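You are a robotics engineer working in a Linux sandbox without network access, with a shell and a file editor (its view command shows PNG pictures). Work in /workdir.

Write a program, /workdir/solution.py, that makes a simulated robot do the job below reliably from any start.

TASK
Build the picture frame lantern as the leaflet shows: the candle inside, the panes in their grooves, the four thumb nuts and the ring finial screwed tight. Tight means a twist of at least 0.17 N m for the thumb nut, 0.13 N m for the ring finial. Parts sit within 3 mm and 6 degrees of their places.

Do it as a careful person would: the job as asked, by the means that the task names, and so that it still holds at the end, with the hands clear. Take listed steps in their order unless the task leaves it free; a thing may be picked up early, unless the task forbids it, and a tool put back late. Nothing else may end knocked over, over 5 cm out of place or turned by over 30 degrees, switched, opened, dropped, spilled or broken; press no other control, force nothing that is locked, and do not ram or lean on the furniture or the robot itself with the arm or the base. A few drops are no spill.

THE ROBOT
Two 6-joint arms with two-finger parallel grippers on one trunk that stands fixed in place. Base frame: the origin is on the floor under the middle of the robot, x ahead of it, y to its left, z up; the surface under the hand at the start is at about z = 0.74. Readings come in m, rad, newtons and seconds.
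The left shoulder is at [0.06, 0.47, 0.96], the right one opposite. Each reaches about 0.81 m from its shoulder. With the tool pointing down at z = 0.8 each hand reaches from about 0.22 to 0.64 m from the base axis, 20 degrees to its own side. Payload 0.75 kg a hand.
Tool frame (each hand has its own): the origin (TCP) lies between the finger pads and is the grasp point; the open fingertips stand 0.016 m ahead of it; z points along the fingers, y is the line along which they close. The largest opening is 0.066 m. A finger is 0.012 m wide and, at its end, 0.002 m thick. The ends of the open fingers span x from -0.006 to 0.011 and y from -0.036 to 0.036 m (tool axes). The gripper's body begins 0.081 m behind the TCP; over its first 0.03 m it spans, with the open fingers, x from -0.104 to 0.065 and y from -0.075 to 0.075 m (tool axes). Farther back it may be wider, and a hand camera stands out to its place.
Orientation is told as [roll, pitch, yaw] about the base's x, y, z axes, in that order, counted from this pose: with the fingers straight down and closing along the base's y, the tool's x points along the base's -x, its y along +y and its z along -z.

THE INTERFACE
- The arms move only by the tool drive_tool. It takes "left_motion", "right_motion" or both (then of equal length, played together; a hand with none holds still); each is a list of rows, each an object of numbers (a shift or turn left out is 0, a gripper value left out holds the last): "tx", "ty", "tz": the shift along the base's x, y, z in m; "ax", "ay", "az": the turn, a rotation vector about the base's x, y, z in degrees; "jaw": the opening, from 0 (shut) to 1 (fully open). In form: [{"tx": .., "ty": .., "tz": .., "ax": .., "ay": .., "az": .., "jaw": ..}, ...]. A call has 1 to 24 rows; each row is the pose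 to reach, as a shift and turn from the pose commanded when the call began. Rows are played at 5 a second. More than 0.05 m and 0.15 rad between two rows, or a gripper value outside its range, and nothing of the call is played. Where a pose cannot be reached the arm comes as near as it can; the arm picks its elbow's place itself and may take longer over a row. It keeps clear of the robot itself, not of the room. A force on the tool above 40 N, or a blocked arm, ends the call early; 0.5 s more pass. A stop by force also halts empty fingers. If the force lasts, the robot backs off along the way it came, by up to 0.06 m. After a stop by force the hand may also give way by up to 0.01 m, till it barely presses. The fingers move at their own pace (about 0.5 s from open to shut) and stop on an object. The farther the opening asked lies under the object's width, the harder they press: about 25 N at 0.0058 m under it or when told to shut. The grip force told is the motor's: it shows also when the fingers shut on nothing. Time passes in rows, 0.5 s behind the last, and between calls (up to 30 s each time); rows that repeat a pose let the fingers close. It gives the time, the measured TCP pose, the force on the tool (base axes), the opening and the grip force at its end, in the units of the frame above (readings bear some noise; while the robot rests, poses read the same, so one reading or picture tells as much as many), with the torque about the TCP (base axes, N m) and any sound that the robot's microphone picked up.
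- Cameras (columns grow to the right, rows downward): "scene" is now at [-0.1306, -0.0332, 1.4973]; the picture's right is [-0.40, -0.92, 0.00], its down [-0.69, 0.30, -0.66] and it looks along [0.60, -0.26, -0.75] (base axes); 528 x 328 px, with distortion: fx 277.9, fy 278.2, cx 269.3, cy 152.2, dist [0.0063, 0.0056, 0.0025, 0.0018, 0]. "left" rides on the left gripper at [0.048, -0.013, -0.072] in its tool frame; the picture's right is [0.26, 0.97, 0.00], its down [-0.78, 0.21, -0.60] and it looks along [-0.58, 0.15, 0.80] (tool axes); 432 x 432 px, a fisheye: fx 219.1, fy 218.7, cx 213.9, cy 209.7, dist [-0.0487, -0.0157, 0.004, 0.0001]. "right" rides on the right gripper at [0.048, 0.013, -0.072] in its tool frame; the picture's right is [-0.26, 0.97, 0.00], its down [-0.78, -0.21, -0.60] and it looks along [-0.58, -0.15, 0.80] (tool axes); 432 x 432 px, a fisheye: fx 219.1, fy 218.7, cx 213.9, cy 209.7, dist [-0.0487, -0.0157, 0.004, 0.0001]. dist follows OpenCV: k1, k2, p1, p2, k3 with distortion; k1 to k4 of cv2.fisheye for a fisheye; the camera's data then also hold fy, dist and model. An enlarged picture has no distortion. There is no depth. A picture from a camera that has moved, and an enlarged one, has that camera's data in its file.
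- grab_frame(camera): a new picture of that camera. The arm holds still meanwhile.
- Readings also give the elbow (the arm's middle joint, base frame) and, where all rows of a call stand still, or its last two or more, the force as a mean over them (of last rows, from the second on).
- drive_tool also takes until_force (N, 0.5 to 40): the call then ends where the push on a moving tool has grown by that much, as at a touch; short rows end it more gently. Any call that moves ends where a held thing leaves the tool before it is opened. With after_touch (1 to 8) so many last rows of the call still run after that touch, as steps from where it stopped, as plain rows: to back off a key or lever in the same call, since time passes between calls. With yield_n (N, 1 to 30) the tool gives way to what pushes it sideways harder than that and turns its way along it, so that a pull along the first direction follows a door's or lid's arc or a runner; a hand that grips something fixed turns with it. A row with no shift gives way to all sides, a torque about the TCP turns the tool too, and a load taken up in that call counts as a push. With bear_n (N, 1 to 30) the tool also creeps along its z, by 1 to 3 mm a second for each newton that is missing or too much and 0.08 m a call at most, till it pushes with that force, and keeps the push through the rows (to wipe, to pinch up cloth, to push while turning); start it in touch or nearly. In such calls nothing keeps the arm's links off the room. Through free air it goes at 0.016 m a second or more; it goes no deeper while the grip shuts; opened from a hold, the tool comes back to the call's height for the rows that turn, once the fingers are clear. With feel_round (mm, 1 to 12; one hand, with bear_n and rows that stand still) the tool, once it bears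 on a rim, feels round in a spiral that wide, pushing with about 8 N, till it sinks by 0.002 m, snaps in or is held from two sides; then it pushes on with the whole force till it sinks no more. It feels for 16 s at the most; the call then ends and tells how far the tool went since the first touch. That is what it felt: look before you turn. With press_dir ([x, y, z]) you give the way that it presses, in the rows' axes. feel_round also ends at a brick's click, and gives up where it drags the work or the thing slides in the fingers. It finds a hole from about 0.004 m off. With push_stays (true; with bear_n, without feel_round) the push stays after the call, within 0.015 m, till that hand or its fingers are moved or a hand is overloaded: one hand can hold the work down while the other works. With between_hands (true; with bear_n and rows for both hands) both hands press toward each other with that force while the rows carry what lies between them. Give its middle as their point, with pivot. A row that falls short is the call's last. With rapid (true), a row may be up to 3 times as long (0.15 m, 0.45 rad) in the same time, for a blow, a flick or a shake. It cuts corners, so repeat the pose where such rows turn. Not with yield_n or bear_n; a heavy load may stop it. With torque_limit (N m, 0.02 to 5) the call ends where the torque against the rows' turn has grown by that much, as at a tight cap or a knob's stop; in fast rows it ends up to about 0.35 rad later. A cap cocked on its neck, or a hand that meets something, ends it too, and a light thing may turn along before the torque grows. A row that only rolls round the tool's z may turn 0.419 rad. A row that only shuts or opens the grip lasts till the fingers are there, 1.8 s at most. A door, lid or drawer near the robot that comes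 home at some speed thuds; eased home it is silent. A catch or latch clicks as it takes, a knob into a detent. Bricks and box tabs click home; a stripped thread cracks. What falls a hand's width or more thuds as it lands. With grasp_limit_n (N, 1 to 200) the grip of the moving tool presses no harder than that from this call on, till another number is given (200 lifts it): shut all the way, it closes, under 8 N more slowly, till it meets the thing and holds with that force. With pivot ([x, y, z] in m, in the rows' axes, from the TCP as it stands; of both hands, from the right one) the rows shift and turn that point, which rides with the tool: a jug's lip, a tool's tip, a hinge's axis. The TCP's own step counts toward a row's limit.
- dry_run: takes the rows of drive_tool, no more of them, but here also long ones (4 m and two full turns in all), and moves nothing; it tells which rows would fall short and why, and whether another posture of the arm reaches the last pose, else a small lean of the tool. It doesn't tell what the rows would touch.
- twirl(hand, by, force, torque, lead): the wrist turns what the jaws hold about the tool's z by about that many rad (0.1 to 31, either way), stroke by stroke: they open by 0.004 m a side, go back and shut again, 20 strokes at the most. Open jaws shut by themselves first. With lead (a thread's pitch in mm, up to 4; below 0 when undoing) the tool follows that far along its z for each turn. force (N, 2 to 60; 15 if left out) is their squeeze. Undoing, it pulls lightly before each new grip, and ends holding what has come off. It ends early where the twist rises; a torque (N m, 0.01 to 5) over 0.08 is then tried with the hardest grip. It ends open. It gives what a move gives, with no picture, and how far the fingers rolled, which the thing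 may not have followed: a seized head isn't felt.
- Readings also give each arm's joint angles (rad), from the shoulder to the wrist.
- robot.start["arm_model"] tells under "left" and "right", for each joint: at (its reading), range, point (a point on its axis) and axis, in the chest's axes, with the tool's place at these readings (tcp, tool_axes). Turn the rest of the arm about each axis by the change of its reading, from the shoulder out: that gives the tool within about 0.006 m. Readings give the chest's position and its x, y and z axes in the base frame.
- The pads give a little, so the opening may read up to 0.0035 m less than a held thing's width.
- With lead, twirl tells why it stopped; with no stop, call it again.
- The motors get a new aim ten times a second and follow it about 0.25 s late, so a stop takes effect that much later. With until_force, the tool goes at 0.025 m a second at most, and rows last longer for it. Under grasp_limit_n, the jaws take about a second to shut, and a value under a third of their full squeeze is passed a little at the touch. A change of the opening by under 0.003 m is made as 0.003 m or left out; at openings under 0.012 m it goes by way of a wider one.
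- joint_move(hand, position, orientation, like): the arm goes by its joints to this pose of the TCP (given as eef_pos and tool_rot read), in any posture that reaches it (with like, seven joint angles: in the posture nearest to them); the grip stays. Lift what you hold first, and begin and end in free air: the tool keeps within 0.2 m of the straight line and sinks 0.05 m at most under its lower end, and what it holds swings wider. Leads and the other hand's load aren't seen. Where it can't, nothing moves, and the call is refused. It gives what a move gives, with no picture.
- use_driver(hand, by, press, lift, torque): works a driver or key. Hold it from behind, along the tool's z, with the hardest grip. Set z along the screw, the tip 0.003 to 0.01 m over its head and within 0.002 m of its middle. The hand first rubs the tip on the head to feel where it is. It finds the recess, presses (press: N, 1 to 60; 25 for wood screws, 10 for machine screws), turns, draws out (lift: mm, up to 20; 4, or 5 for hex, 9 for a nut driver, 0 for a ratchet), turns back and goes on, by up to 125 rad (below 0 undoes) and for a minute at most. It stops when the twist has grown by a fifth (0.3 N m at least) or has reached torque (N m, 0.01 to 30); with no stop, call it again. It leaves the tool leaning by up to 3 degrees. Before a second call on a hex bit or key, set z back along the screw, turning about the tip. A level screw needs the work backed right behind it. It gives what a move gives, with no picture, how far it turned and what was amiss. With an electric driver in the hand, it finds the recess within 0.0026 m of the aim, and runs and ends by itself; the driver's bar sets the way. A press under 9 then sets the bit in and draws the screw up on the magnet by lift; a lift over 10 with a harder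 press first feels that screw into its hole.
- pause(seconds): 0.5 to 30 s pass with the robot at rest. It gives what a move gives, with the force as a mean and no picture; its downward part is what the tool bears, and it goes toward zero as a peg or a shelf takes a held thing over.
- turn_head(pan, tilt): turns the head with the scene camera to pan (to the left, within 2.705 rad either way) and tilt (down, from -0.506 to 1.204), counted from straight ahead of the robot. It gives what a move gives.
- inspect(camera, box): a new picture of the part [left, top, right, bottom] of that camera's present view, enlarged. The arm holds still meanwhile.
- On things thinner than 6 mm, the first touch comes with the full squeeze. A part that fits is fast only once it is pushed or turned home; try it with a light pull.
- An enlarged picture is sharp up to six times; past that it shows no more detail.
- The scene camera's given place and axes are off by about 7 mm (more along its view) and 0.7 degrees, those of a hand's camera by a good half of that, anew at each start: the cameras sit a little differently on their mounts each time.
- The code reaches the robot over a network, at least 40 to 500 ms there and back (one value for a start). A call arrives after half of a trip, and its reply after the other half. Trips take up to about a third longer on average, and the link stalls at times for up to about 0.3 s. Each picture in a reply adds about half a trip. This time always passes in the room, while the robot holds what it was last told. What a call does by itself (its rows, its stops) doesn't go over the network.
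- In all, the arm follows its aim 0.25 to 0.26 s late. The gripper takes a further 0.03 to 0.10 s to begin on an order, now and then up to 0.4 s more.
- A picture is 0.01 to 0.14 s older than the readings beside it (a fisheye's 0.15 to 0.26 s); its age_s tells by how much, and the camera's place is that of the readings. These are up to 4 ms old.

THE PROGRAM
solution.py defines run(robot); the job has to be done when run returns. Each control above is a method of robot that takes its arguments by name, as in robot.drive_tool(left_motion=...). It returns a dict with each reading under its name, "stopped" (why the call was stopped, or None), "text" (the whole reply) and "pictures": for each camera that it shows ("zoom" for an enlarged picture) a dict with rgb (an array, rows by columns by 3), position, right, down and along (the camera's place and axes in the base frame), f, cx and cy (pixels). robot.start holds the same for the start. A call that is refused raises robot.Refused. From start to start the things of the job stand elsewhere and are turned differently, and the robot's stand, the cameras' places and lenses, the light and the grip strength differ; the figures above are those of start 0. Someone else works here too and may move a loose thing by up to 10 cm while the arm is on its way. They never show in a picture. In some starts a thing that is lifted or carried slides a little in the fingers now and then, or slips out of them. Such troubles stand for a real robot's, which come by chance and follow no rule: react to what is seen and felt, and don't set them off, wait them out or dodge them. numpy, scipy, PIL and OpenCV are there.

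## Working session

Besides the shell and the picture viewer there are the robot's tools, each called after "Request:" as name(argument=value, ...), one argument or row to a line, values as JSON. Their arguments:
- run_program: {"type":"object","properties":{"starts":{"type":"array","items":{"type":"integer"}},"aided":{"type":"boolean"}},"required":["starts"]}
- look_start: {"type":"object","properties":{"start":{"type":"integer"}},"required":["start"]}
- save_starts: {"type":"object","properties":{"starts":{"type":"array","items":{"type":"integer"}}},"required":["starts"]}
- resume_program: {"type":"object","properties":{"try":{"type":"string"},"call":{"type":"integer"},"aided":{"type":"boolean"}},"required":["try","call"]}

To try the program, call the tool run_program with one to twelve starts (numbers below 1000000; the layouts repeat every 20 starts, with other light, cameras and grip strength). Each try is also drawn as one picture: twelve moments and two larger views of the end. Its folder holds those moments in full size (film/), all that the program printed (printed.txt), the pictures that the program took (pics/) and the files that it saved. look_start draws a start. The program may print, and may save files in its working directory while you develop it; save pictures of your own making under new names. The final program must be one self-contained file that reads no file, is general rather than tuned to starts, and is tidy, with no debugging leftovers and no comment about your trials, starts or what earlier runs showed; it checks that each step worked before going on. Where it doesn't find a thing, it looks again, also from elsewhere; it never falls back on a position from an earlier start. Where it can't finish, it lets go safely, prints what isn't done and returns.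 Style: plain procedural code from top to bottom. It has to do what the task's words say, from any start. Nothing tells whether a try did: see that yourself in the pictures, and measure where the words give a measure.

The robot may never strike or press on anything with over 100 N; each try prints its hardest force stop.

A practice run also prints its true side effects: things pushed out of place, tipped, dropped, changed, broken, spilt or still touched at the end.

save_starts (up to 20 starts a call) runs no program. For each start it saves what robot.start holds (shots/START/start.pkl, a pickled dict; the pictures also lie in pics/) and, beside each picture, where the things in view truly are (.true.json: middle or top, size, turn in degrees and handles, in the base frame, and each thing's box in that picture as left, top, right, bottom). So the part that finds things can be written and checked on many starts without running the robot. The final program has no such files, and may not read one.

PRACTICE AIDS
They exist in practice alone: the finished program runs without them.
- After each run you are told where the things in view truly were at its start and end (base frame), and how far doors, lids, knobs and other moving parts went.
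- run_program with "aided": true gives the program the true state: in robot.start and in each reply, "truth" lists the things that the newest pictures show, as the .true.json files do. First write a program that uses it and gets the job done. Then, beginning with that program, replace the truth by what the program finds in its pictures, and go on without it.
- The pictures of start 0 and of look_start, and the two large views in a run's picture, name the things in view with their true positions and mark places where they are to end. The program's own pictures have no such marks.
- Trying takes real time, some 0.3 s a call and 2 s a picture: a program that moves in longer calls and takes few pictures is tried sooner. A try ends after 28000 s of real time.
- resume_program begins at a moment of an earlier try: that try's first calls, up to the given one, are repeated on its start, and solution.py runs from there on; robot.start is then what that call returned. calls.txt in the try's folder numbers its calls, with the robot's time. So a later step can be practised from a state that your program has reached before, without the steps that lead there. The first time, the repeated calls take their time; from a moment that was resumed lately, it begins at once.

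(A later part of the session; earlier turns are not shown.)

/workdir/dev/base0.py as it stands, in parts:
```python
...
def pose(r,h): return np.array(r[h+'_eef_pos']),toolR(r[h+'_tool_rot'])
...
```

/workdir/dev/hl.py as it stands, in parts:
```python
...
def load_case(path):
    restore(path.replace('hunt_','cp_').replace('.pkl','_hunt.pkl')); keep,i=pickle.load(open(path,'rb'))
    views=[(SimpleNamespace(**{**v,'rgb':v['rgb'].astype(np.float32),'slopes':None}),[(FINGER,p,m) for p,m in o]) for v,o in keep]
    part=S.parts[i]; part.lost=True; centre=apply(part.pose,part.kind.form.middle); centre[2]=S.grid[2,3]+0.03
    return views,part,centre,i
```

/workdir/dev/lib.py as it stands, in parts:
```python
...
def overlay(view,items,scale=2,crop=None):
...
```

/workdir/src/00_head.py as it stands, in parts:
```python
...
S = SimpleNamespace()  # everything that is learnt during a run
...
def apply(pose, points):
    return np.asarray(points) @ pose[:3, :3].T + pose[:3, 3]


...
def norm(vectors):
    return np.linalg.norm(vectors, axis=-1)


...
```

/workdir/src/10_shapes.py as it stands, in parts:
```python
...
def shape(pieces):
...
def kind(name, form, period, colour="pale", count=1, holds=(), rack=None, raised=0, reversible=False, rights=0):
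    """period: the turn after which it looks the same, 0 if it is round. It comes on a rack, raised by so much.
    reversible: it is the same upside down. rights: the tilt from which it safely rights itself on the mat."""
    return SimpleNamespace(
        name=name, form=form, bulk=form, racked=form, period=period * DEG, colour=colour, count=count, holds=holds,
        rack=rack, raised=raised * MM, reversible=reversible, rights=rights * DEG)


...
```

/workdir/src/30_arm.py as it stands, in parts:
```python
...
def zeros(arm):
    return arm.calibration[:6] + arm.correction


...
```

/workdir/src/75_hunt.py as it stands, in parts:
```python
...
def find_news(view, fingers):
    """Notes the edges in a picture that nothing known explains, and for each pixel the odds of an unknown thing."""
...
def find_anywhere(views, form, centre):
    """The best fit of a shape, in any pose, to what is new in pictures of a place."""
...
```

```bash
cd /workdir; cat src/75_hunt.py src/80_run.py; cat dev/hl.py dev/t11.py dev/lib.py dev/devtools.py dev/inject.py dev/h0.py
```

```text
# ---------------------------------------------------------------- finding a part that has fallen or was moved

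CELL = 3 * MM


def look_round(centre):
    """Pictures of a place from several sides, by the hands that can get there."""
    views = []
    for arm in sorted(S.arms, key=lambda arm: norm(arm.pivots[1] - centre)):
        mount = camera_mount(arm)
        ray = FINGERS_DOWN[:3, :3] @ mount[:3, :3] @ rays(arm.lens, np.reshape(GRID_BOX, (2, 2)).mean(0))
        bearing = np.arctan2(*(arm.pivots[1] - centre)[1::-1])
        for side, slope in ((0, 30), (75, 30), (-75, 30), (150, 18), (-150, 18), (0, 0)):
            sight = -apply(spin(bearing + side * DEG) @ spin(slope * DEG, Y), Z)
            rotation = frame(turn(unit(np.cross(ray, sight)) * np.arccos(ray @ sight))) @ FINGERS_DOWN
            tool = shift(*centre - 0.33 * sight - apply(rotation, mount[:3, 3])) @ rotation
            tool = shift(z=max(clear_height(None) + 0.03 - tool[2, 3], 0)) @ tool
            if len(views) < 4 and strain(arm, tool, 0) < np.inf:
                move(arm, [reach(arm, tool)], OPEN)
                view = look(arm)
                views.append((view, hand_shapes(tool_pose(arm), arm.opening, 2 * MM)[:2]))
        park(arm)
        if len(views) > 2:
            break
    return views


def check_places(view):
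    """Measures the lantern and the racks anew. A loose part that is no longer in its place counts as lost."""
    for parts in [built()] + [[part] for part in known() if not part.built and part.kind is not PEG]:
        form, others = joined(parts) if parts[0].built else parts[0].kind.racked, in_the_way(parts)
        fit = fit_shape([(view, others)], form, parts[0].pose, spread(3, 0.3, 0.3, 3))
        note("check", parts[0].kind.name, fit.share, gap(fit.pose, parts[0].pose) * 1000)
        if parts[0].built and fit.share < 0.3:
            fit = search(view, BASE, [np.eye(4)], known(*parts)) or fit
        if fit.share > 0.3 and (parts[0].built or parts[0].kind not in KINDS):
            carry_along(parts, upright(fit.pose))
        elif 0 < fit.share < 0.25 and parts[0].kind in KINDS[1:]:
            parts[0].lost = True


def find_news(view, fingers):
    """Notes the edges in a picture that nothing known explains, and for each pixel the odds of an unknown thing."""
    mat = shape(block(S.mat / MM, (S.mat - MAT * Z) / MM))
    maps = edge_maps(view)
    old, taken = np.zeros(maps.shape, bool), ~silhouette(view, mat, np.eye(4))
    for form, pose in [(part.kind.form, part.pose) for part in known()] + [(mat, np.eye(4))]:
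        seen, points, _ = visible_edges(view, form, pose, [])
        tangents, length = form.edges[seen, 3:6] @ pose[:3, :3].T, min(form.radius / 14, 0.03)
        for along in np.linspace(-length, length, int(length / MM) + 2):
            old[edge_spots(view, points + along * tangents, tangents)] = True
        taken |= form is not mat and silhouette(view, form, pose)
    blind = view.rgb[..., 2] == 0
    for form, pose, _ in fingers:
        blind |= silhouette(view, form, pose)
    blind = ndimage.maximum_filter(blind, 11)
    view.news = maps * ~ndimage.maximum_filter(old, (3, 5, 5), mode="wrap") * ~blind
    blue = ndimage.binary_closing(is_blue(view.plain), border_value=1)
    strange = ndimage.binary_opening(~blue & ~ndimage.maximum_filter(taken, 5) & ~blind)
    odds = np.maximum(strange, view.news.max(0)) - ndimage.minimum_filter(blue, 5) * 1.5
    view.odds = np.pad(ndimage.gaussian_filter(ndimage.maximum_filter(odds, 3), 1)[1:-1, 1:-1], 1)


def evidence(views, centre):
    """The odds of an unknown thing in each cell round a place, and the cells."""
    low = np.maximum(centre - 0.17, S.mat.min(0) - [0.02, 0.06, 0.012])
    high = np.minimum(centre + [0.17, 0.17, 0.24], S.mat.max(0) + [0.06, 0.06, 0.25])
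    cells = np.stack(np.meshgrid(*map(np.arange, low, high, [CELL] * 3), indexing="ij"), -1)
    odds = np.mean([view.odds[nearest_pixels(view, cells)] for view, _ in views], 0)
    odds[cells[..., 2] < ground(cells) - CELL] = -1
    for part in known():
        near = norm(cells - apply(part.pose, part.kind.form.middle)) < part.kind.form.radius
        odds[near] -= inside(cells[near], part.kind.form, part.pose, -MM)
    return np.pad(odds[1:-1, 1:-1, 1:-1], 1, constant_values=-1), cells


def placed(points, poses):
    return points @ poses[:, :3, :3].transpose(0, 2, 1) + poses[:, None, :3, 3]


def scatter(form, odds, cells, chance, count):
    """Random poses that put a point of a shape in a likely cell. Half of them stand or lie level."""
    weights = (odds - 0.5 * odds.max()).clip(0).ravel() ** 2
    angles = chance.uniform(0, 2 * np.pi, (count, 3))
    angles[:, 1] = np.arccos(chance.uniform(-1, 1, count))
    angles[::2, 1:] = chance.integers(0, 4, (count // 2, 2)) * np.pi / 2
    poses = np.tile(np.eye(4), (count, 1, 1))
    poses[:, :3, :3] = Rotation.from_euler("ZYZ", angles).as_matrix()
    spots = cells.reshape(-1, 3)[chance.choice(odds.size, count, p=weights / weights.sum())]
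    poses[:, :3, 3] = spots - placed(chance.choice(form.edges[:, :3], (count, 1)), poses)[:, 0]
    return poses


def climb(form, poses, score, chance, sizes, counts):
    """Improves each pose by random steps of shrinking size, while fewer and fewer go on; gives the best first."""
    for size, count in zip(np.geomspace(*sizes, 8), np.geomspace(*counts, 8).astype(int)):
        poses = poses[np.argsort(-score(poses, size))[:count]]
        for _ in range(4):
            trials = np.repeat(poses[:, None], int(np.sqrt(counts[0] / count) * 3), 1)
            steps = chance.normal(size=(*trials.shape[:2], 6)) * size * np.repeat([0.6, 0.8 / form.radius], 3)
            steps[:, 0] = 0
            trials[..., :3, 3] += trials[..., :3, :3] @ form.middle + steps[..., :3]
            trials[..., :3, :3] = turn(steps[..., 3:].reshape(-1, 3)).reshape(len(poses), -1, 3, 3) @ poses[:, None, :3, :3]
            trials[..., :3, 3] -= trials[..., :3, :3] @ form.middle
            poses = trials[np.arange(len(poses)), score(trials.reshape(-1, 4, 4), size).reshape(len(poses), -1).argmax(1)]
    return poses[np.argsort(-score(poses, sizes[1]))]


def find_anywhere(views, form, centre):
    """The best fit of a shape, in any pose, to what is new in pictures of a place."""
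    chance, (odds, cells) = np.random.default_rng(0), evidence(views, centre)
    edges = chance.permutation(form.edges)[:64]
    soft = ndimage.gaussian_filter(ndimage.maximum_filter(odds, 2), 0.7)
    blurred = {blur: [ndimage.gaussian_filter(ndimage.maximum_filter(view.news, (1, blur, blur)), (0.5, blur / 2, blur / 2),
                                              mode="wrap") for view, _ in views] for blur in (1, 3)}

    def filling(poses, size, count=32):
        index = ((placed(edges[:count, :3], poses) - cells[0, 0, 0]) / CELL + 0.5).astype(int)
        return (soft if size > CELL else odds).ravel()[np.ravel_multi_index(index.T, odds.shape, "clip")].mean(0)

    def matching(poses, size):
        points, tangents, total = placed(edges[:, :3], poses), edges[:, 3:6] @ poses[:, :3, :3].transpose(0, 2, 1), 0
        for (view, _), maps in zip(views, blurred[3 if size > 1.2 * MM else 1]):
            sideways = edges[:, 6:] * unit(np.cross(tangents, points - view.pose[:3, 3]))
            total += maps[edge_spots(view, points + sideways, tangents)].mean(1) / len(views)
        return total + 0.3 * filling(poses, 0)

    poses = np.concatenate([poses[np.argsort(-filling(poses, 1, 16))[:1000]]
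                            for poses in (scatter(form, odds, cells, chance, 100000) for _ in range(6))])
    if form.radius > 0.04:
        poses = climb(form, poses, filling, chance, (7 * MM, 2 * MM), (4000, 600))
    poses, fits = climb(form, poses, matching, chance, (3 * MM, 0.5 * MM), (600, 24)), []
    others = [(part.kind.form, part.pose, 0.5 * MM) for part in known()]
    for pose in poses:
        fit = fit_shape([(view, others + fingers) for view, fingers in views], form, pose, spread(1, 1, 1.5, 1.5))
        fit.novelty = matching(fit.pose[None], 0)[0]
        fits.append(fit)
    return fits


# ---------------------------------------------------------------- fetching a part

UPSIDE_DOWN = spin(np.pi, Y)


def flipped(part):
    middle = shift(*part.kind.form.middle)
    return part.pose @ middle @ UPSIDE_DOWN @ inverse(middle)


def resting(form, spot, rotation):
    """The pose of a turned shape whose middle is over a spot and whose lowest point is at its height."""
    middle = apply(rotation, form.middle)
    return shift(*spot - [*middle[:2], lowest(form, rotation)]) @ rotation


def rests(part, spot, sideways):
    """The poses in which a part can be left at a spot: upright, if need be tilted a little, or else on its side."""
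    form, rights = part.kind.form, part.kind.rights * (tilt(part.pose) > 45 * DEG)
    tilts = [spin(np.pi / 2, Y), spin(-np.pi / 2, Y)] if sideways else [spin(0)]
    tilts += [spin(side * rights, axis) for side in (1, -1) for axis in (X, Y)] if rights and not sideways else []
    yaws = np.arange(0, 360, 180 if part.kind is PANE else 90 if form.half[0] > 0.035 else 30) * DEG
    return [resting(form, spot[:3, 3], frame(spot[:3, :3]) @ spin(yaw) @ lean) for yaw in yaws for lean in tilts]


def lay_bys(part, arm):
    """Where a part may be left for a while, the handiest first: pairs of a pose and, for a pane, the holder there."""
    if part.kind is PANE:
        holders = [other for other in known() if other.kind is HOLDER]
        taken = [collides([(PANE.bulk, holder.pose @ shift(z=0.025), 4 * MM)], known(part)) for holder in holders]
        return sorted([(holder.pose, holder) for holder, used in zip(holders, taken) if not used],
                      key=lambda pair: norm(pair[0][:3, 3] - part.pose[:3, 3]))
    spots, chosen = free_spots(S.overview, part), []
    cost = norm(spots - part.pose[:3, 3]) + norm(spots - the(BASE).pose[:3, 3])
    for one in (arm, S.builder):
        cost += 6 * (abs(norm(spots[:, :2] - one.pivots[1][:2]) - 0.43) - 0.09).clip(0)
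    for spot in spots[np.argsort(cost)]:
        if len(chosen) < 14 and spot[0] > S.mat[:, 0].min() + 0.035 and all(norm(spot - other) > 0.025 for other in chosen):
            chosen.append(spot)
    return [(shift(*spot) @ spin(heading(S.grid)), None) for spot in chosen]


def leave(arm, target, holder):
    """Leaves the held part on the mat or in a holder."""
    part = arm.held
    if holder is None:
        travel(arm, shift(z=0.015) @ target @ arm.grip)
        measure_grip(arm)
        swoop(arm, shift(z=-2 * MM) @ target @ arm.grip, 0.017)
        lower(arm, target)
        target = shift(z=target[2, 3] - part.pose[2, 3]) @ part.pose
    else:
        step = place(PANE, 0, 0, 0, 20, 0.4)
        step.support = holder
        target = insert(arm, step, target)
    let_go(arm)
    form = part.kind.form
    part.pose = target
    if tilt(target) < 45 * DEG:
        part.pose = resting(form, np.r_[apply(target, form.middle)[:2], S.grid[2, 3]], spin(heading(target)))
    part.heights = [part.pose[2, 3]]
    withdraw(arm)


def way_in(part, source, step):
    """How the building arm can take a part from source straight into its place, or None."""
    target = step.support.pose @ step.pose
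    exit = step.entry + 0.012 if norm(gap(source, target)[:2]) < 0.01 else 0.03
    return plan(S.builder, part, source, [target @ twist for twist in turns(part.kind)], step.entry,
                0 if step.twist else 30 * DEG, exit, part.kind.holds[0] if step.twist else None)


def relay(part, source, step, sideways, ready):
    """Puts a part down elsewhere, if ready only where it can be taken into its place; tells whether it could."""
    for arm in sorted(S.arms, key=lambda arm: norm(arm.pivots[1] - source[:3, 3])):
        if not can_take(arm, part, source):
            continue
        for spot, holder in lay_bys(part, arm):
            way = plan(arm, part, source, rests(part, spot, sideways), 0.02 if holder else 0.01)
            if way is not None and (not ready or way_in(part, spot, step) is not None):
                note("RELAY", part.kind.name, arm.name, spot[:3, 3], way.cost, sideways, ready, way.scoop, leaning(way.source @ way.tool) / DEG, leaning(way.target @ way.grip) / DEG)
                pick(arm, part, way)
                leave(arm, way.target, holder)
                return True
    return False


def fetch(part, step):
    """Gets a part into the building hand, by way of other places if need be; gives the pose that it is to have."""
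    for _ in range(5):
        sources = [part.pose, flipped(part)] if part.kind.reversible and not is_level(part) else [part.pose]
        way = way_in(part, part.pose, step)
        if way is not None:
            note("PLAN", part.kind.name, way.cost, heading(way.source @ way.grip @ FINGERS_DOWN) / DEG, heading(way.target @ way.grip @ FINGERS_DOWN) / DEG, tilt(way.grip @ FINGERS_DOWN) / DEG)
            pick(S.builder, part, way)
            return way.target
        for arm in S.arms:
            withdraw(arm)
        S.overview = panorama()
        if not any(relay(part, source, step, sideways, ready) for source in sources
                   for sideways, ready in ((False, True), (False, False), (True, False))
                   if ready or tilt(source) > (45 * DEG if sideways else 2.5 * DEG)):
            break
    raise Trouble(f"the {part.kind.name} cannot be reached")


# ---------------------------------------------------------------- the job

def is_seated(part, step):
    """Whether a part is in its place or, if it is screwed, on its thread."""
    miss = inverse(step.support.pose @ step.pose) @ part.pose
    askew = abs(wrap(heading(miss), step.kind.period)) if step.kind in (POST, PANE, CROWN, ROOF) else 0
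    highest_seat = step.entry - MM if step.twist else 1.8 * MM
    return norm(miss[:2, 3]) < 2.2 * MM and -2 * MM < miss[2, 3] < highest_seat and max(tilt(miss), askew) < 4 * DEG


def install(step):
    """Does a step of the leaflet, from whatever state it is in."""
    arm, step.support = S.builder, the(step.on)
    draw_lantern_near()
    if step.part is None:
        step.part = min((part for part in S.parts if part.kind is step.kind and not part.built),
                        key=lambda part: norm(part.pose[:3, 3] - the(BASE).pose[:3, 3]) + part.lost)
    part, target = step.part, step.support.pose @ step.pose
    if part.lost:
        raise Trouble(f"the {part.kind.name} is not in sight")
    if not is_seated(part, step):
        target = fetch(part, step)
        if step.twist:
            target = target @ spin(reach(arm, target @ arm.grip)[5] - UNWOUND)
        checkpoint("fetched")
        target = insert(arm, step, target)
        if not step.twist:
            let_go(arm)
            part.pose = target
    elif step.twist:
        travel(arm, part.pose @ shift(z=0.06) @ spin(-heading(part.pose)) @ FINGERS_DOWN, 2 * part.kind.form.half[0] + 0.014)
        look(arm)
        take_anew(arm, part, target, LIGHT_GRIP)
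    if step.twist:
        checkpoint("screw")
        screw(arm, step, target)
        rise(arm)
        measure_seat(arm, step.support)
        part.pose = step.support.pose @ step.pose @ spin(heading(inverse(step.pose) @ inverse(step.support.pose) @ part.pose))
        take_over(arm)
    part.built = True
    rise(arm)


def set_up(robot):
    S.robot, S.misprint, S.parts = robot, np.zeros((2, 200)), []
    S.arms = [make_arm(name, robot.start) for name in ("left", "right")]
    for arm in S.arms:
        take_over(arm)
        park(arm)
    survey(find_mat())
    for arm in S.arms:
        calibrate_arm(arm)
        park(arm)
    S.builder = min(S.arms, key=lambda arm: norm(arm.pivots[1] - the(BASE).pose[:3, 3]))


def free_hand(arm, step):
    """Empties a hand and takes it out of the way."""
    take_over(arm)
    if arm.held is None or is_seated(arm.held, step):
        let_go(arm)
    withdraw(arm)
    if arm.held is None:
        return
    part, S.overview = arm.held, panorama()
    holding = SimpleNamespace(tool=arm.grip, opening=min(arm.width + SPARE, OPEN))
    for sideways, (spot, holder) in product((False, True), lay_bys(part, arm)):
        target = access(arm, part, rests(part, spot, sideways), holding, 0.03)[1]
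        if target is not None:
            return leave(arm, target, holder)
    raise Trouble(f"there is no room for the {part.kind.name}")


def recover(step):
    """Frees the hands and finds out where everything is."""
    for arm in S.arms:
        free_hand(arm, step)
    if step.part is not None:
        step.part.lost = True
    S.overview = panorama()
    check_places(S.overview)
    for part in [part for part in S.parts if part.lost]:
        hunt(part)


def run(robot):
    done = 0
    try:
        set_up(robot)
        for step in LEAFLET:
            for attempt in range(7):
                try:
                    if attempt:
                        recover(step)
                    install(step)
                    break
                except (Trouble, robot.Refused) as trouble:
                    print("Trying again:", trouble)
                    note("TROUBLE", trouble)
            else:
                raise Trouble(f"the {step.kind.name} could not be put in its place")
            done += 1
            checkpoint(f"step{done}")
        print("The lantern is built.")
    except (Trouble, robot.Refused) as trouble:
        print(f"Stopped, as {trouble}. Not done:", ", ".join(step.kind.name for step in LEAFLET[done:]))
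    for arm in S.arms:
        try:
            free_hand(arm, LEAFLET[min(done, len(LEAFLET) - 1)])
        except (Trouble, robot.Refused) as trouble:
            print(f"The {arm.name} hand is not clear:", trouble)
from lib import *
def load_case(path):
    restore(path.replace('hunt_','cp_').replace('.pkl','_hunt.pkl')); keep,i=pickle.load(open(path,'rb'))
    views=[(SimpleNamespace(**{**v,'rgb':v['rgb'].astype(np.float32),'slopes':None}),[(FINGER,p,m) for p,m in o]) for v,o in keep]
    part=S.parts[i]; part.lost=True; centre=apply(part.pose,part.kind.form.middle); centre[2]=S.grid[2,3]+0.03
    return views,part,centre,i
from hl import *
ims=[]
for path in [sorted(glob.glob(f'/workdir/runs/037_start{s}/hunt_*'))[0] for s in (41,49,47)]:
    views,part,centre,i=load_case(path); t=time.time()
    for v,f in views: find_news(v,f)
    print(part.kind.name,len(views),time.time()-t)
    row=[];row2=[]
    for v,f in views:
        c=project(v,centre).astype(int) if v.rgb.shape[1]>500 else np.array([216,216]); x0,y0=np.clip(c-216,0,np.array(v.rgb.shape[1::-1])-432)
        row.append(v.rgb[y0:y0+432,x0:x0+432]); o=v.odds[y0:y0+432,x0:x0+432]; row2.append(np.stack([o.clip(0)*255,v.news.max(0)[y0:y0+432,x0:x0+432]*255,(-o).clip(0,1)*120],-1))
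    for r in (row,row2): ims.append(np.concatenate(r+[0*r[0]]*(5-len(r)),1))
im=Image.fromarray(np.concatenate(ims).clip(0,255).astype(np.uint8)); im.resize((im.width*2//3,im.height*2//3),Image.LANCZOS).save('/tmp/m.png')
import sys,glob,json,pickle,time,re
from PIL import Image
import os
for f in sorted(glob.glob('/workdir/src/*.py')):
    exec(compile(open(f).read(),f,'exec'))
from plot import panel,sheet
np.set_printoptions(precision=2,suppress=True,linewidth=170)
S.grid=shift(0.003,-0.007,0.746); S.misprint=np.zeros((2,200))
def load(path):
    c=json.load(open(path+'.json')); c={k:(np.array(v) if isinstance(v,list) else v) for k,v in c.items()}
    c['rgb']=np.array(Image.open(path+'.png').convert('RGB')); return make_view(c)
def overlay(view,items,scale=2,crop=None):
    im=cv2.resize(np.asarray(view.rgb).clip(0,255).astype(np.uint8),None,fx=scale,fy=scale,interpolation=cv2.INTER_CUBIC); allp=[]
    for it in items:
        form,pose,others=it[:3]; col=it[3] if len(it)>3 else (255,0,0)
        _,p,a=visible_edges(view,form,pose,others)
        if not len(p): continue
        uv=(project(view,p)+0.5)*scale-0.5; allp.append(uv)
        for u in uv: cv2.circle(im,(int(u[0]*16),int(u[1]*16)),14,col,-1,cv2.LINE_AA,4)
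    if crop and allp:
        a=np.concatenate(allp); c=(a.min(0)+a.max(0))/2; r=(a.max(0)-a.min(0)).max()/2+15
        M=np.array([[crop/2/r,0,crop/2-c[0]*crop/2/r],[0,crop/2/r,crop/2-c[1]*crop/2/r]])
        im=cv2.warpAffine(np.asarray(view.rgb).clip(0,255).astype(np.uint8),M@np.array([[scale,0,(scale-1)/2],[0,scale,(scale-1)/2],[0,0,1]]),(crop,crop),flags=cv2.INTER_CUBIC)
        for it,uv in zip([i for i in items],allp):
            for u in uv@M[:,:2].T+M[:,2]: cv2.circle(im,(int(u[0]*16),int(u[1]*16)),14,it[3] if len(it)>3 else (255,0,0),-1,cv2.LINE_AA,4)
    return im

def note(*a): print(*[round(float(x), 2) if isinstance(x, (float, np.floating)) else x for x in a])
def replies(run):
    f=open(f'/workdir/runs/{run}/replies.pkl','rb'); out=[]
    while True:
        try: out.append(pickle.load(f))
        except EOFError: return out
def picture(r):
    p=dict(list(r[2]['pictures'].values())[0]); p['rgb']=cv2.imdecode(p['rgb'],1); return p
class _U(pickle.Unpickler):
    def persistent_load(self, n): return [k for k in KINDS+[HOLDER,CROSS,BARS,PEG] if k.name == n][0]
def restore(path):
    d, n = _U(open(path, 'rb')).load(); vars(S).update(d); return n

def shot(*a,**k): pass
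def _sag(*a): pass
def checkpoint(*a): pass
def resume(run,n,path=None):
    """state before call n+1 of a run (made by rp.py), with the following replies fed to command()"""
    run=os.path.basename(glob.glob('/workdir/runs/'+run+'*')[0])
    path=path or (glob.glob(f'/workdir/runs/{run}/cp_{n:04d}_*')+glob.glob(f'/tmp/cp/{run}/cp_{n:04d}_*'))[0]
    restore(path)
    for st,p in zip(LEAFLET,S._steps): st.part=p
    it=iter(replies(run)[n:])
    class R:
        def __getattr__(s,call):
            def f(**k):
                r=next(it); assert r[0]==call,(r[0],call); d=dict(r[2]); d['pictures']={c:{**p,'rgb':cv2.imdecode(p['rgb'],1)} for c,p in d['pictures'].items()}; return d
            return f
    S.robot=R()


import pickle, time, os, re
np.set_printoptions(precision=2, suppress=True, linewidth=250)
_T0 = time.time(); _N = [0, 0.0, 0]
def note(*a):
    with open('log.txt', 'a') as f:
        print(f'[{_N[0]} {_N[1]:.0f}s]', *[round(float(x), 2) if isinstance(x, (float, np.floating)) else x for x in a], file=f)
_command = command
def command(name, **k):
    r = _command(name, **k); _N[0] += 1; _keep(name, k, r); _N[1] = r.get('time_s', _N[1])
    if name == 'twirl' or r.get('stopped') or 'sound' in r.get('text', '').lower() or 'out of reach' in r.get('text', ''): note('REPLY', name, [l for l in r['text'].split('\n') if not re.match('(left_|right_|chest|head|time_s)', l)])
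    return r
def shot(tag, views, form, pose, size=400):
    ims = []
    for view, others in views:
        _, p, _ = visible_edges(view, form, pose, others)
        allp = project(view, apply(pose, form.corners)); lo = np.maximum(allp.min(0) - 12, 0); hi = np.minimum(allp.max(0) + 12, view.rgb.shape[1::-1])
        if (hi - lo).min() < 10: lo, hi = np.zeros(2), np.array(view.rgb.shape[1::-1])
        k = size / (hi - lo).max(); M = np.c_[np.eye(2) * k, size / 2 - k * (lo + hi) / 2]
        im = cv2.warpAffine(view.rgb.clip(0, 255).astype(np.uint8), M, (size, size), flags=cv2.INTER_CUBIC)
        for u in project(view, p) * k + M[:, 2] if len(p) else []: cv2.circle(im, (int(u[0] * 16), int(u[1] * 16)), 16, (255, 0, 0), -1, cv2.LINE_AA, 4)
        ims.append(im)
    os.makedirs('shots', exist_ok=True); _N[2] += 1
    cv2.imwrite(f'shots/{_N[0]:04d}_{tag}.jpg'.replace(' ', '_'), np.concatenate(ims, 1)[..., ::-1])
class _P(pickle.Pickler):
    def persistent_id(self, o):
        for k in KINDS+[HOLDER,CROSS,BARS,PEG]:
            if o is k: return k.name
class _U(pickle.Unpickler):
    def persistent_load(self, n): return [k for k in KINDS+[HOLDER,CROSS,BARS,PEG] if k.name == n][0]
def checkpoint(tag):
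    _P(open(f'cp_{_N[0]:04d}_{tag}.pkl'.replace(' ', '_'), 'wb')).dump(({**{k: v for k, v in vars(S).items() if k not in ('robot','overview')}, '_steps':[st.part for st in LEAFLET]}, _N[0]))
def restore(path):
    d, n = _U(open(path, 'rb')).load(); vars(S).update(d); _N[0] = n
    for st,p in zip(LEAFLET,d['_steps']): st.part=p
_set_up = set_up
def set_up(robot):
    if not os.environ.get('REPLAY'): pickle.dump({k: v for k, v in robot.start.items() if k != 'truth'}, open('start.pkl', 'wb'))
    _set_up(robot)
def _keep(name, k, r):
    d = {a: b for a, b in r.items() if a not in ('pictures', 'truth', 'arm_model')}
    d['pictures'] = {c: {**p, 'rgb': cv2.imencode('.png', np.asarray(p['rgb'], np.uint8), [cv2.IMWRITE_PNG_COMPRESSION, 1])[1]} for c, p in (r.get('pictures') or {}).items()}
    if not os.environ.get('REPLAY'): pickle.dump((name, k, d), open('replies.pkl', 'ab'))
def _sag(arm, ways): pickle.dump((arm.name, _N[0], ways, arm.aim - arm.joints, arm.joints.copy(), arm.held and arm.held.kind.name), open('sag.pkl', 'ab'))

_play = play; DROP_IN = [None]
def play(arm, aims, jaw, **options):
    """development only: opens the hand after so many carrying rows"""
    import inspect as _i
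    carrying = arm.held is not None and DROP_IN[0] is not None and any(f.function in ('rise', 'travel') for f in _i.stack(0))
    if carrying and DROP_IN[0] >= len(aims): DROP_IN[0] -= len(aims)
    elif carrying:
        k, DROP_IN[0], start, rows = DROP_IN[0], None, forward(arm, arm.aim)[0], []
        for n, aim in enumerate((list(aims) + [aims[-1]] * 3)[:min(k + 3, 24)]):
            step = gap(forward(arm, aim)[0], start)
            rows.append(dict(zip(("tx", "ty", "tz", "ax", "ay", "az"), map(float, np.r_[step[:3], step[3:] / DEG]))))
            if n >= min(k, 21): rows[-1]['jaw'] = float(min((arm.width + 0.02) / OPEN, 1))
        command('drive_tool', **{arm.name + '_motion': rows}); arm.aim = arm.joints.copy()
        note('DROPPED', arm.held.kind.name, arm.held.pose[:3, 3] * 1000)
        lose_hold(arm)
    return _play(arm, aims, jaw, **options)
def ticket(name):
    os.makedirs('/tmp/tickets/' + name, exist_ok=True)
    for n in range(999):
        try: os.mkdir(f'/tmp/tickets/{name}/{n}'); return n
        except FileExistsError: pass
def keep_views(views, part):
    keep = [({k: (v.clip(0, 255).astype(np.uint8) if k == 'rgb' else v) for k, v in vars(one).items() if k in ('rgb', 'pose', 'told', 'focal', 'centre', 'fisheye')}, [(pose, margin) for _, pose, margin in others]) for one, others in views]
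    pickle.dump((keep, [i for i, p in enumerate(S.parts) if p is part][0]), open(f'hunt_{_N[0]:04d}.pkl', 'wb')); checkpoint('hunt')
class Done(BaseException): pass
def hunt(part):
    view = S.overview
    fit = search(view, part.kind, [shift(z=h) for h in np.unique([0, part.kind.raised])], known())
    note('search', part.kind.name, fit and fit.share, fit and fit.pose[:3, 3] * 1000)
    centre = apply(part.pose, part.kind.form.middle); centre[2] = S.grid[2, 3] + 0.03
    views = [(view, [])] + look_round(centre)
    keep = [({k: (v.astype(np.uint8) if k == 'rgb' else v) for k, v in {**vars(one), 'rgb': one.rgb.clip(0, 255)}.items() if k in ('rgb', 'pose', 'told', 'focal', 'centre', 'fisheye')}, [(pose, margin) for _, pose, margin in others]) for one, others in views]
    pickle.dump((keep, [i for i, p in enumerate(S.parts) if p is part][0]), open(f'hunt_{_N[0]:04d}.pkl', 'wb')); checkpoint('hunt')
    if fit is None or fit.share < 0.5: raise Done()
    part.pose, part.lost, part.heights = upright(fit.pose), False, [fit.pose[2, 3]]
_run = run
def run(robot):
    try: _run(robot)
    except Done: pass
```

```bash
cd /workdir; ls runs/037_start40 | head -50; cat dev/d1.py; for r in runs/037_start4[0-3]; do grep -h "DROPPED" $r/log.txt; done
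```

```text
calls.txt
cp_0101_hunt.pkl
cp_0138_hunt.pkl
cp_0188_hunt.pkl
cp_0229_hunt.pkl
film
film.png
hunt_0101.pkl
hunt_0138.pkl
hunt_0188.pkl
hunt_0229.pkl
log.txt
pics
printed.txt
replies.pkl
sag.pkl
shots
solution.py
start.pkl

_play = play; DROP_IN = [None]
def play(arm, aims, jaw, **options):
    """development only: opens the hand after so many carrying rows"""
    import inspect as _i
    carrying = arm.held is not None and DROP_IN[0] is not None and any(f.function in ('rise', 'travel') for f in _i.stack(0))
    if carrying and DROP_IN[0] >= len(aims): DROP_IN[0] -= len(aims)
    elif carrying:
        k, DROP_IN[0], start, rows = DROP_IN[0], None, forward(arm, arm.aim)[0], []
        for n, aim in enumerate((list(aims) + [aims[-1]] * 3)[:min(k + 3, 24)]):
            step = gap(forward(arm, aim)[0], start)
            rows.append(dict(zip(("tx", "ty", "tz", "ax", "ay", "az"), map(float, np.r_[step[:3], step[3:] / DEG]))))
            if n >= min(k, 21): rows[-1]['jaw'] = float(min((arm.width + 0.02) / OPEN, 1))
        command('drive_tool', **{arm.name + '_motion': rows}); arm.aim = arm.joints.copy()
        note('DROPPED', arm.held.kind.name, arm.held.pose[:3, 3] * 1000)
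        lose_hold(arm)
    return _play(arm, aims, jaw, **options)
def ticket(name):
    os.makedirs('/tmp/tickets/' + name, exist_ok=True)
    for n in range(999):
        try: os.mkdir(f'/tmp/tickets/{name}/{n}'); return n
        except FileExistsError: pass
def keep_views(views, part):
    keep = [({k: (v.clip(0, 255).astype(np.uint8) if k == 'rgb' else v) for k, v in vars(one).items() if k in ('rgb', 'pose', 'told', 'focal', 'centre', 'fisheye')}, [(pose, margin) for _, pose, margin in others]) for one, others in views]
    pickle.dump((keep, [i for i, p in enumerate(S.parts) if p is part][0]), open(f'hunt_{_N[0]:04d}.pkl', 'wb')); checkpoint('hunt')
def body_map():
    arm = S.builder; out = []
    for one in S.arms:
        start = forward(one, one.aim)[0]
        for y in (-0.45, -0.3, -0.15, 0, 0.15):
            for lean in (0, 30, -30):
                rows = []
                for x in np.arange(0.30, 0.155, -0.01):
                    goal = shift(x, y * (1 if one.name == 'right' else -1), 0.765) @ spin(lean * DEG, Y) @ FINGERS_DOWN
                    step = gap(goal, start); rows.append(dict(zip(("tx", "ty", "tz", "ax", "ay", "az"), map(float, np.r_[step[:3], step[3:] / DEG]))))
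                try: out.append((one.name, y, lean, S.robot.dry_run(**{one.name + '_motion': rows})['text']))
                except S.robot.Refused as e: out.append((one.name, y, lean, str(e)))
    pickle.dump(out, open('body.pkl', 'wb'))
def run(robot):
    n = ticket('d1'); chance = np.random.default_rng(n)
    sets = [(PANE, CUP, NUT, ROOF), (PANE, POST, RING, HOOD), (PANE, CANDLE, FINIAL, POST), (PANE, NUT, CROWN, PANE)]
    set_up(robot); note('TICKET', n)
    if n == 11: body_map()
    carry = 0
    for k in chance.permutation(4):
        part_kind = sets[n % 4][k]
        step = chance.choice([s for s in LEAFLET if s.kind is part_kind]); step.support = the(BASE)
        if step.on is ROOF: step.support = SimpleNamespace(pose=the(BASE).pose @ shift(z=0.129), kind=ROOF)
        part = chance.choice([p for p in known() if p.kind is part_kind])
        DROP_IN[0] = int(chance.integers(3, 26))
        try:
            target = fetch(part, step); arm = S.builder
            travel(arm, column(arm, target @ arm.grip, step.entry + 0.025)[-1])
            DROP_IN[0] = 0; travel(arm, shift(z=0.005) @ tool_pose(arm))
        except (Trouble, robot.Refused) as e: note('TROUBLE', e)
        DROP_IN[0] = None
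        try:
            for arm in S.arms:
                take_over(arm); let_go(arm); withdraw(arm)
            part.lost = True; S.overview = panorama(); check_places(S.overview)
            centre = apply(part.pose, part.kind.form.middle); centre[2] = S.grid[2, 3] + 0.03
            keep_views([(S.overview, [])] + look_round(centre), part)
        except (Trouble, robot.Refused) as e: note('TROUBLE2', e)
[75 182s] DROPPED pane [ 493.84 -316.48  919.55]
[112 228s] DROPPED post [ 415.55 -272.17  929.45]
[159 281s] DROPPED candle [276.54 -37.31 816.18]
[202 344s] DROPPED ring finial [296.68 -85.92 916.26]
[77 184s] DROPPED pane [ 501.67 -201.03  921.34]
[112 229s] DROPPED post [ 367.27 -411.31  917.33]
[154 285s] DROPPED beaded ring [ 450.49 -141.7   863.64]
[196 351s] DROPPED hood [351.86 -31.75 930.04]
[73 187s] DROPPED post [ 507.94 -187.31  911.16]
[107 236s] DROPPED ring finial [332.12 -83.74 931.94]
[144 290s] DROPPED pane [ 539.75 -347.49  931.19]
[189 343s] DROPPED candle [269.94 -27.34 887.78]
[74 186s] DROPPED pane [ 505.87 -189.15  922.47]
[118 238s] DROPPED crown plate [422.26 -43.27 917.94]
[189 350s] DROPPED pane [ 507.88 -287.38  923.25]
```

```bash
cd /workdir; cat > dev/t12.py <<'EOF'
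from hl import *
path=sorted(glob.glob('/workdir/runs/037_start41/hunt_*'))[0]
views,part,centre,i=load_case(path); t=time.time()
for v,f in views: find_news(v,f)
print(part.kind.name,len(views),time.time()-t); t=time.time()
fits=find_anywhere(views,part.kind.form,centre)
print(time.time()-t)
for f in sorted(fits,key=lambda f:-f.novelty)[:10]: print(round(f.share,2),round(f.novelty,2),f.shares,f.count,f.pose[:3,3]*1000,f.pose[:3,2])
EOF
cd dev; python3 t12.py
```

```text
pane 3 0.7096357345581055
5.545968532562256
0.65 0.91 [0.64 0.62 0.67] 587 [ 372.24 -256.56  775.78] [ 0.97 -0.24 -0.  ]
0.64 0.91 [0.64 0.62 0.67] 587 [ 372.25 -256.58  775.8 ] [ 0.97 -0.24 -0.  ]
0.64 0.91 [0.64 0.62 0.68] 587 [ 372.24 -256.57  775.79] [ 0.97 -0.24 -0.  ]
0.64 0.91 [0.64 0.62 0.67] 587 [ 372.24 -256.58  775.84] [ 0.97 -0.24 -0.  ]
0.65 0.91 [0.64 0.62 0.68] 587 [ 372.23 -256.57  775.87] [ 0.97 -0.24 -0.  ]
0.64 0.91 [0.63 0.62 0.68] 587 [ 372.22 -256.55  775.92] [ 0.97 -0.24 -0.  ]
0.64 0.91 [0.64 0.62 0.68] 587 [ 372.23 -256.55  775.87] [ 0.97 -0.24 -0.  ]
0.64 0.91 [0.63 0.62 0.68] 587 [ 372.22 -256.56  775.92] [ 0.97 -0.24 -0.  ]
0.64 0.91 [0.64 0.62 0.67] 587 [ 372.23 -256.57  775.87] [ 0.97 -0.24 -0.  ]
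0.64 0.9 [0.64 0.62 0.67] 587 [ 476.95 -282.96  775.48] [-0.97  0.24  0.  ]
```

```bash
cd /workdir; cat > dev/t12.py <<'EOF'
from hl import *
out=[]
for s in map(int,sys.argv[1:]):
    found={}
    for path in sorted(glob.glob(f'/workdir/runs/037_start{s}/hunt_*')):
        views,part,centre,i=load_case(path); t=time.time()
        for j,pose in found.items():
            if j!=i and S.parts[j].lost: S.parts[j].pose=pose; S.parts[j].lost=False
        for v,f in views: find_news(v,f)
        fits=find_anywhere(views,part.kind.form,centre)
        fit=max(fits,key=lambda f:f.novelty*f.share)
        mid=apply(fit.pose,part.kind.form.middle)
        far=[f for f in fits if norm(apply(f.pose,part.kind.form.middle)-mid)>0.005]
        sec=max(far,key=lambda f:f.novelty*f.share) if far else None
        print(s,path[-8:-4],f'{part.kind.name:12s}',len(views),f'{time.time()-t:.0f}s share {fit.share:.2f} nov {fit.novelty:.2f}',fit.shares,fit.count,(mid*1000).round(),fit.pose[:3,2],'|',sec and f'{sec.share:.2f} {sec.novelty:.2f}',flush=True)
        if fit.novelty>0.45: found[i]=fit.pose
        ims=[overlay(v,[(part.kind.form,fit.pose,[])],crop=200) for v,f in views[:3]]
        ims=[im if im.shape[0]==200 else np.zeros((200,200,3),np.uint8) for im in ims]
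        im=np.concatenate(ims+[0*ims[0]]*(3-len(ims)),1); cv2.putText(im,f'{s} {part.kind.name} {fit.share:.2f} {fit.novelty:.2f}',(3,14),0,0.5,(255,255,0),1)
        cv2.imwrite(f'/tmp/h/{s}_{path[-8:-4]}.png',im[...,::-1])
EOF
mkdir -p /tmp/h; cd dev; export OMP_NUM_THREADS=1 OPENBLAS_NUM_THREADS=1; python3 t12.py 40 41 42 43 44 45 > /tmp/a.txt 2>&1 & cd /workdir/dev; python3 t12.py 46 47 48 49 50 51 > /tmp/b.txt 2>&1; wait; cat /tmp/a.txt /tmp/b.txt
```

```text
40 0101 pane         5 8s share 0.59 nov 0.51 [0.6  0.59 0.61 0.61 0.56] 926 [ 638. -364.  739.] [ 1.    0.01 -0.01] | None
40 0138 post         5 7s share 0.60 nov 0.70 [0.66 0.58 0.58 0.55 0.66] 467 [ 449. -341.  754.] [ 0.98 -0.19 -0.01] | None
40 0188 candle       5 7s share 0.71 nov 0.80 [0.79 0.67 0.59 0.66 0.94] 424 [278. -38. 773.] [-0.01 -0.    1.  ] | None
40 0229 ring finial  5 7s share 0.64 nov 0.92 [0.72 0.61 0.56 0.68 0.58] 436 [297. -86. 766.] [ 0.01 -0.    1.  ] | None
41 0100 pane         3 6s share 0.65 nov 0.91 [0.64 0.62 0.67] 587 [ 425. -270.  776.] [ 0.97 -0.24 -0.  ] | None
41 0138 post         5 7s share 0.69 nov 0.76 [0.81 0.68 0.8  0.62 0.58] 708 [ 368. -412.  798.] [-0.  0.  1.] | None
41 0182 beaded ring  4 7s share 0.38 nov 0.53 [0.39 0.32 0.41 0.41] 542 [ 449. -136.  766.] [ 0.   -0.05  1.  ] | None
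41 0222 hood         4 6s share 0.66 nov 1.01 [0.66 0.61 0.72 0.66] 380 [288.  12. 745.] [-0.02 -0.05  1.  ] | None
42 0096 post         3 6s share 0.55 nov 0.87 [0.68 0.71 0.27] 371 [ 496. -267.  804.] [ 0.17  0.4  -0.9 ] | 0.55 0.87
42 0133 ring finial  5 7s share 0.57 nov 0.85 [0.58 0.56 0.57 0.62 0.5 ] 439 [322. -76. 754.] [ 0.98  0.07 -0.2 ] | None
42 0167 pane         3 6s share 0.43 nov 0.66 [0.26 0.52 0.56] 410 [ 568. -455.  782.] [-0.51  0.29  0.81] | 0.37 0.64
42 0218 candle       5 7s share 0.24 nov 0.28 [0.19 0.18 0.3  0.25 0.33] 414 [385.  12. 763.] [-0.63 -0.74 -0.23] | 0.24 0.26
43 0095 pane         2 5s share 0.66 nov 0.93 [0.74 0.6 ] 368 [ 454. -278.  785.] [0.64 0.77 0.  ] | None
43 0142 crown plate  3 7s share 0.73 nov 0.84 [0.77 0.75 0.67] 557 [459.  39. 789.] [-0.55  0.14  0.82] | None
43 0179 thumb nut    5 6s share 0.61 nov 1.08 [0.66 0.49 0.81 0.67 0.42] 275 [ 284. -474.  750.] [-0.02  0.01 -1.  ] | None
43 0213 pane         4 7s share 0.38 nov 0.47 [0.32 0.52 0.39 0.28] 651 [ 497. -376.  816.] [-0.   -0.12 -0.99] | 0.30 0.48
44 0092 roof         3 6s share 0.62 nov 0.87 [0.73 0.61 0.51] 878 [476.  42. 777.] [0. 0. 1.] | None
44 0139 candle cup   5 7s share 0.60 nov 0.93 [0.68 0.59 0.6  0.56 0.56] 592 [337. 144. 760.] [ 0.26 -0.96 -0.01] | None
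44 0180 thumb nut    5 7s share 0.74 nov 0.55 [0.68 0.8  0.8  0.67 0.73] 311 [ 368. -291.  865.] [ 0.02 -0.    1.  ] | None
44 0215 pane         5 8s share 0.67 nov 0.59 [0.65 0.61 0.8  0.59 0.75] 691 [ 482. -309.  796.] [-0. -0. -1.] | None
45 0098 ring finial  5 8s share 0.65 nov 0.92 [0.79 0.57 0.58 0.7  0.56] 434 [293. -90. 767.] [0.01 0.   1.  ] | None
45 0135 post         5 8s share 0.54 nov 0.75 [0.68 0.38 0.55 0.47 0.71] 504 [ 423. -389.  755.] [0.28 0.96 0.01] | None
45 0182 candle       5 7s share 0.68 nov 0.85 [0.69 0.69 0.59 0.65 0.93] 425 [357. 186. 774.] [-0.01 -0.    1.  ] | None
45 0219 pane         5 8s share 0.62 nov 0.54 [0.7  0.55 0.62 0.64 0.55] 671 [ 494. -376.  798.] [ 0.    0.03 -1.  ] | 0.43 0.49
46 0102 roof         4 8s share 0.59 nov 0.76 [0.7  0.54 0.55 0.57] 1104 [ 451. -158.  793.] [ 0. -0.  1.] | None
46 0138 pane         5 7s share 0.60 nov 0.60 [0.63 0.46 0.72 0.54 0.68] 708 [ 485. -325.  794.] [0.   0.03 1.  ] | None
46 0181 candle cup   5 7s share 0.64 nov 0.92 [0.59 0.78 0.6  0.52 0.72] 730 [294. 177. 753.] [-0.  0.  1.] | None
46 0218 thumb nut    5 6s share 0.59 nov 1.07 [0.66 0.46 0.78 0.68 0.37] 273 [ 280. -483.  748.] [-0.01 -0.01 -1.  ] | None
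47 0096 pane         5 8s share 0.68 nov 0.93 [0.7  0.72 0.66 0.61 0.72] 1000 [ 436. -250.  768.] [ 0.62 -0.77 -0.16] | None
47 0147 crown plate  5 9s share 0.73 nov 0.88 [0.9  0.67 0.64 0.7  0.75] 982 [ 375. -119.  772.] [-0.15  0.08  0.98] | None
47 0184 thumb nut    5 7s share 0.66 nov 1.07 [0.76 0.69 0.76 0.62 0.46] 328 [ 274. -306.  760.] [ 0.04 -0.03  1.  ] | None
47 0221 pane         3 7s share 0.59 nov 0.78 [0.64 0.53 0.59] 563 [457. -78. 785.] [-0.49 -0.86  0.12] | None
48 0116 pane         3 6s share 0.67 nov 0.92 [0.72 0.65 0.63] 566 [ 507. -220.  794.] [ 0.04 -0.59 -0.81] | None
48 0154 thumb nut    5 7s share 0.73 nov 1.06 [0.73 0.73 0.86 0.68 0.67] 288 [ 327. -243.  756.] [0.06 0.03 1.  ] | None
48 0185 pane         2 5s share 0.61 nov 0.86 [0.62 0.6 ] 369 [ 589. -133.  750.] [-0.17 -0.99  0.02] | None
48 0219 crown plate  3 7s share 0.75 nov 0.94 [0.88 0.69 0.69] 628 [482. 170. 765.] [0. 0. 1.] | None
49 0099 hood         4 7s share 0.48 nov 0.62 [0.55 0.4  0.52 0.46] 248 [ 430. -132.  771.] [0.   0.02 1.  ] | None
49 0136 post         5 8s share 0.65 nov 0.61 [0.81 0.73 0.57 0.6  0.57] 583 [ 449. -350.  807.] [-0. -0.  1.] | None
49 0173 beaded ring  3 6s share 0.38 nov 0.65 [0.46 0.36 0.34] 460 [378.   3. 765.] [-0. -0.  1.] | None
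49 0210 pane         5 8s share 0.58 nov 0.63 [0.66 0.51 0.59 0.56 0.55] 704 [ 497. -487.  804.] [ 0.   -0.05 -1.  ] | None
50 0099 hood         4 6s share 0.81 nov 0.98 [0.79 0.84 0.77 0.85] 321 [296.  16. 762.] [ 0.01 -0.   -1.  ] | None
50 0134 pane         3 6s share 0.39 nov 0.32 [0.35 0.54 0.22] 317 [ 507. -317.  809.] [ 0.1   0.   -0.99] | 0.33 0.35
50 0175 beaded ring  4 7s share 0.39 nov 0.65 [0.35 0.32 0.45 0.45] 561 [454. -91. 783.] [ 0.04 -0.04 -1.  ] | None
50 0211 post         5 8s share 0.73 nov 0.77 [0.73 0.67 0.73 0.82 0.67] 590 [ 459. -196.  833.] [-0.  0.  1.] | None
51 0103 thumb nut    5 7s share 0.70 nov 1.10 [0.71 0.65 0.83 0.7  0.61] 328 [ 280. -430.  755.] [ 0.04 -0.06  1.  ] | None
51 0136 pane         3 6s share 0.43 nov 0.63 [0.31 0.6  0.42] 460 [ 427. -369.  803.] [-0.04 -0.1  -0.99] | 0.43 0.62
51 0191 candle cup   5 7s share 0.56 nov 0.91 [0.47 0.58 0.58 0.49 0.79] 682 [259.  44. 760.] [-0.01  0.02  1.  ] | None
51 0231 roof         4 7s share 0.68 nov 0.51 [0.64 0.78 0.7  0.64] 612 [ 438. -132.  787.] [-0.52 -0.66 -0.54] | 0.26 0.46
```

```bash
cd /workdir; python3 - <<'EOF'
import glob,cv2,numpy as np
fs=sorted(glob.glob('/tmp/h/*.png'))
for k in range(2):
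    ims=[cv2.imread(f) for f in fs[k*24:k*24+24]]
    ims+= [0*ims[0]]*(24-len(ims))
    cv2.imwrite(f'/tmp/m{k}.png',np.concatenate([np.concatenate(ims[r*3:r*3+3],1) for r in range(8)]))
EOF
```

```text
(no output)
```

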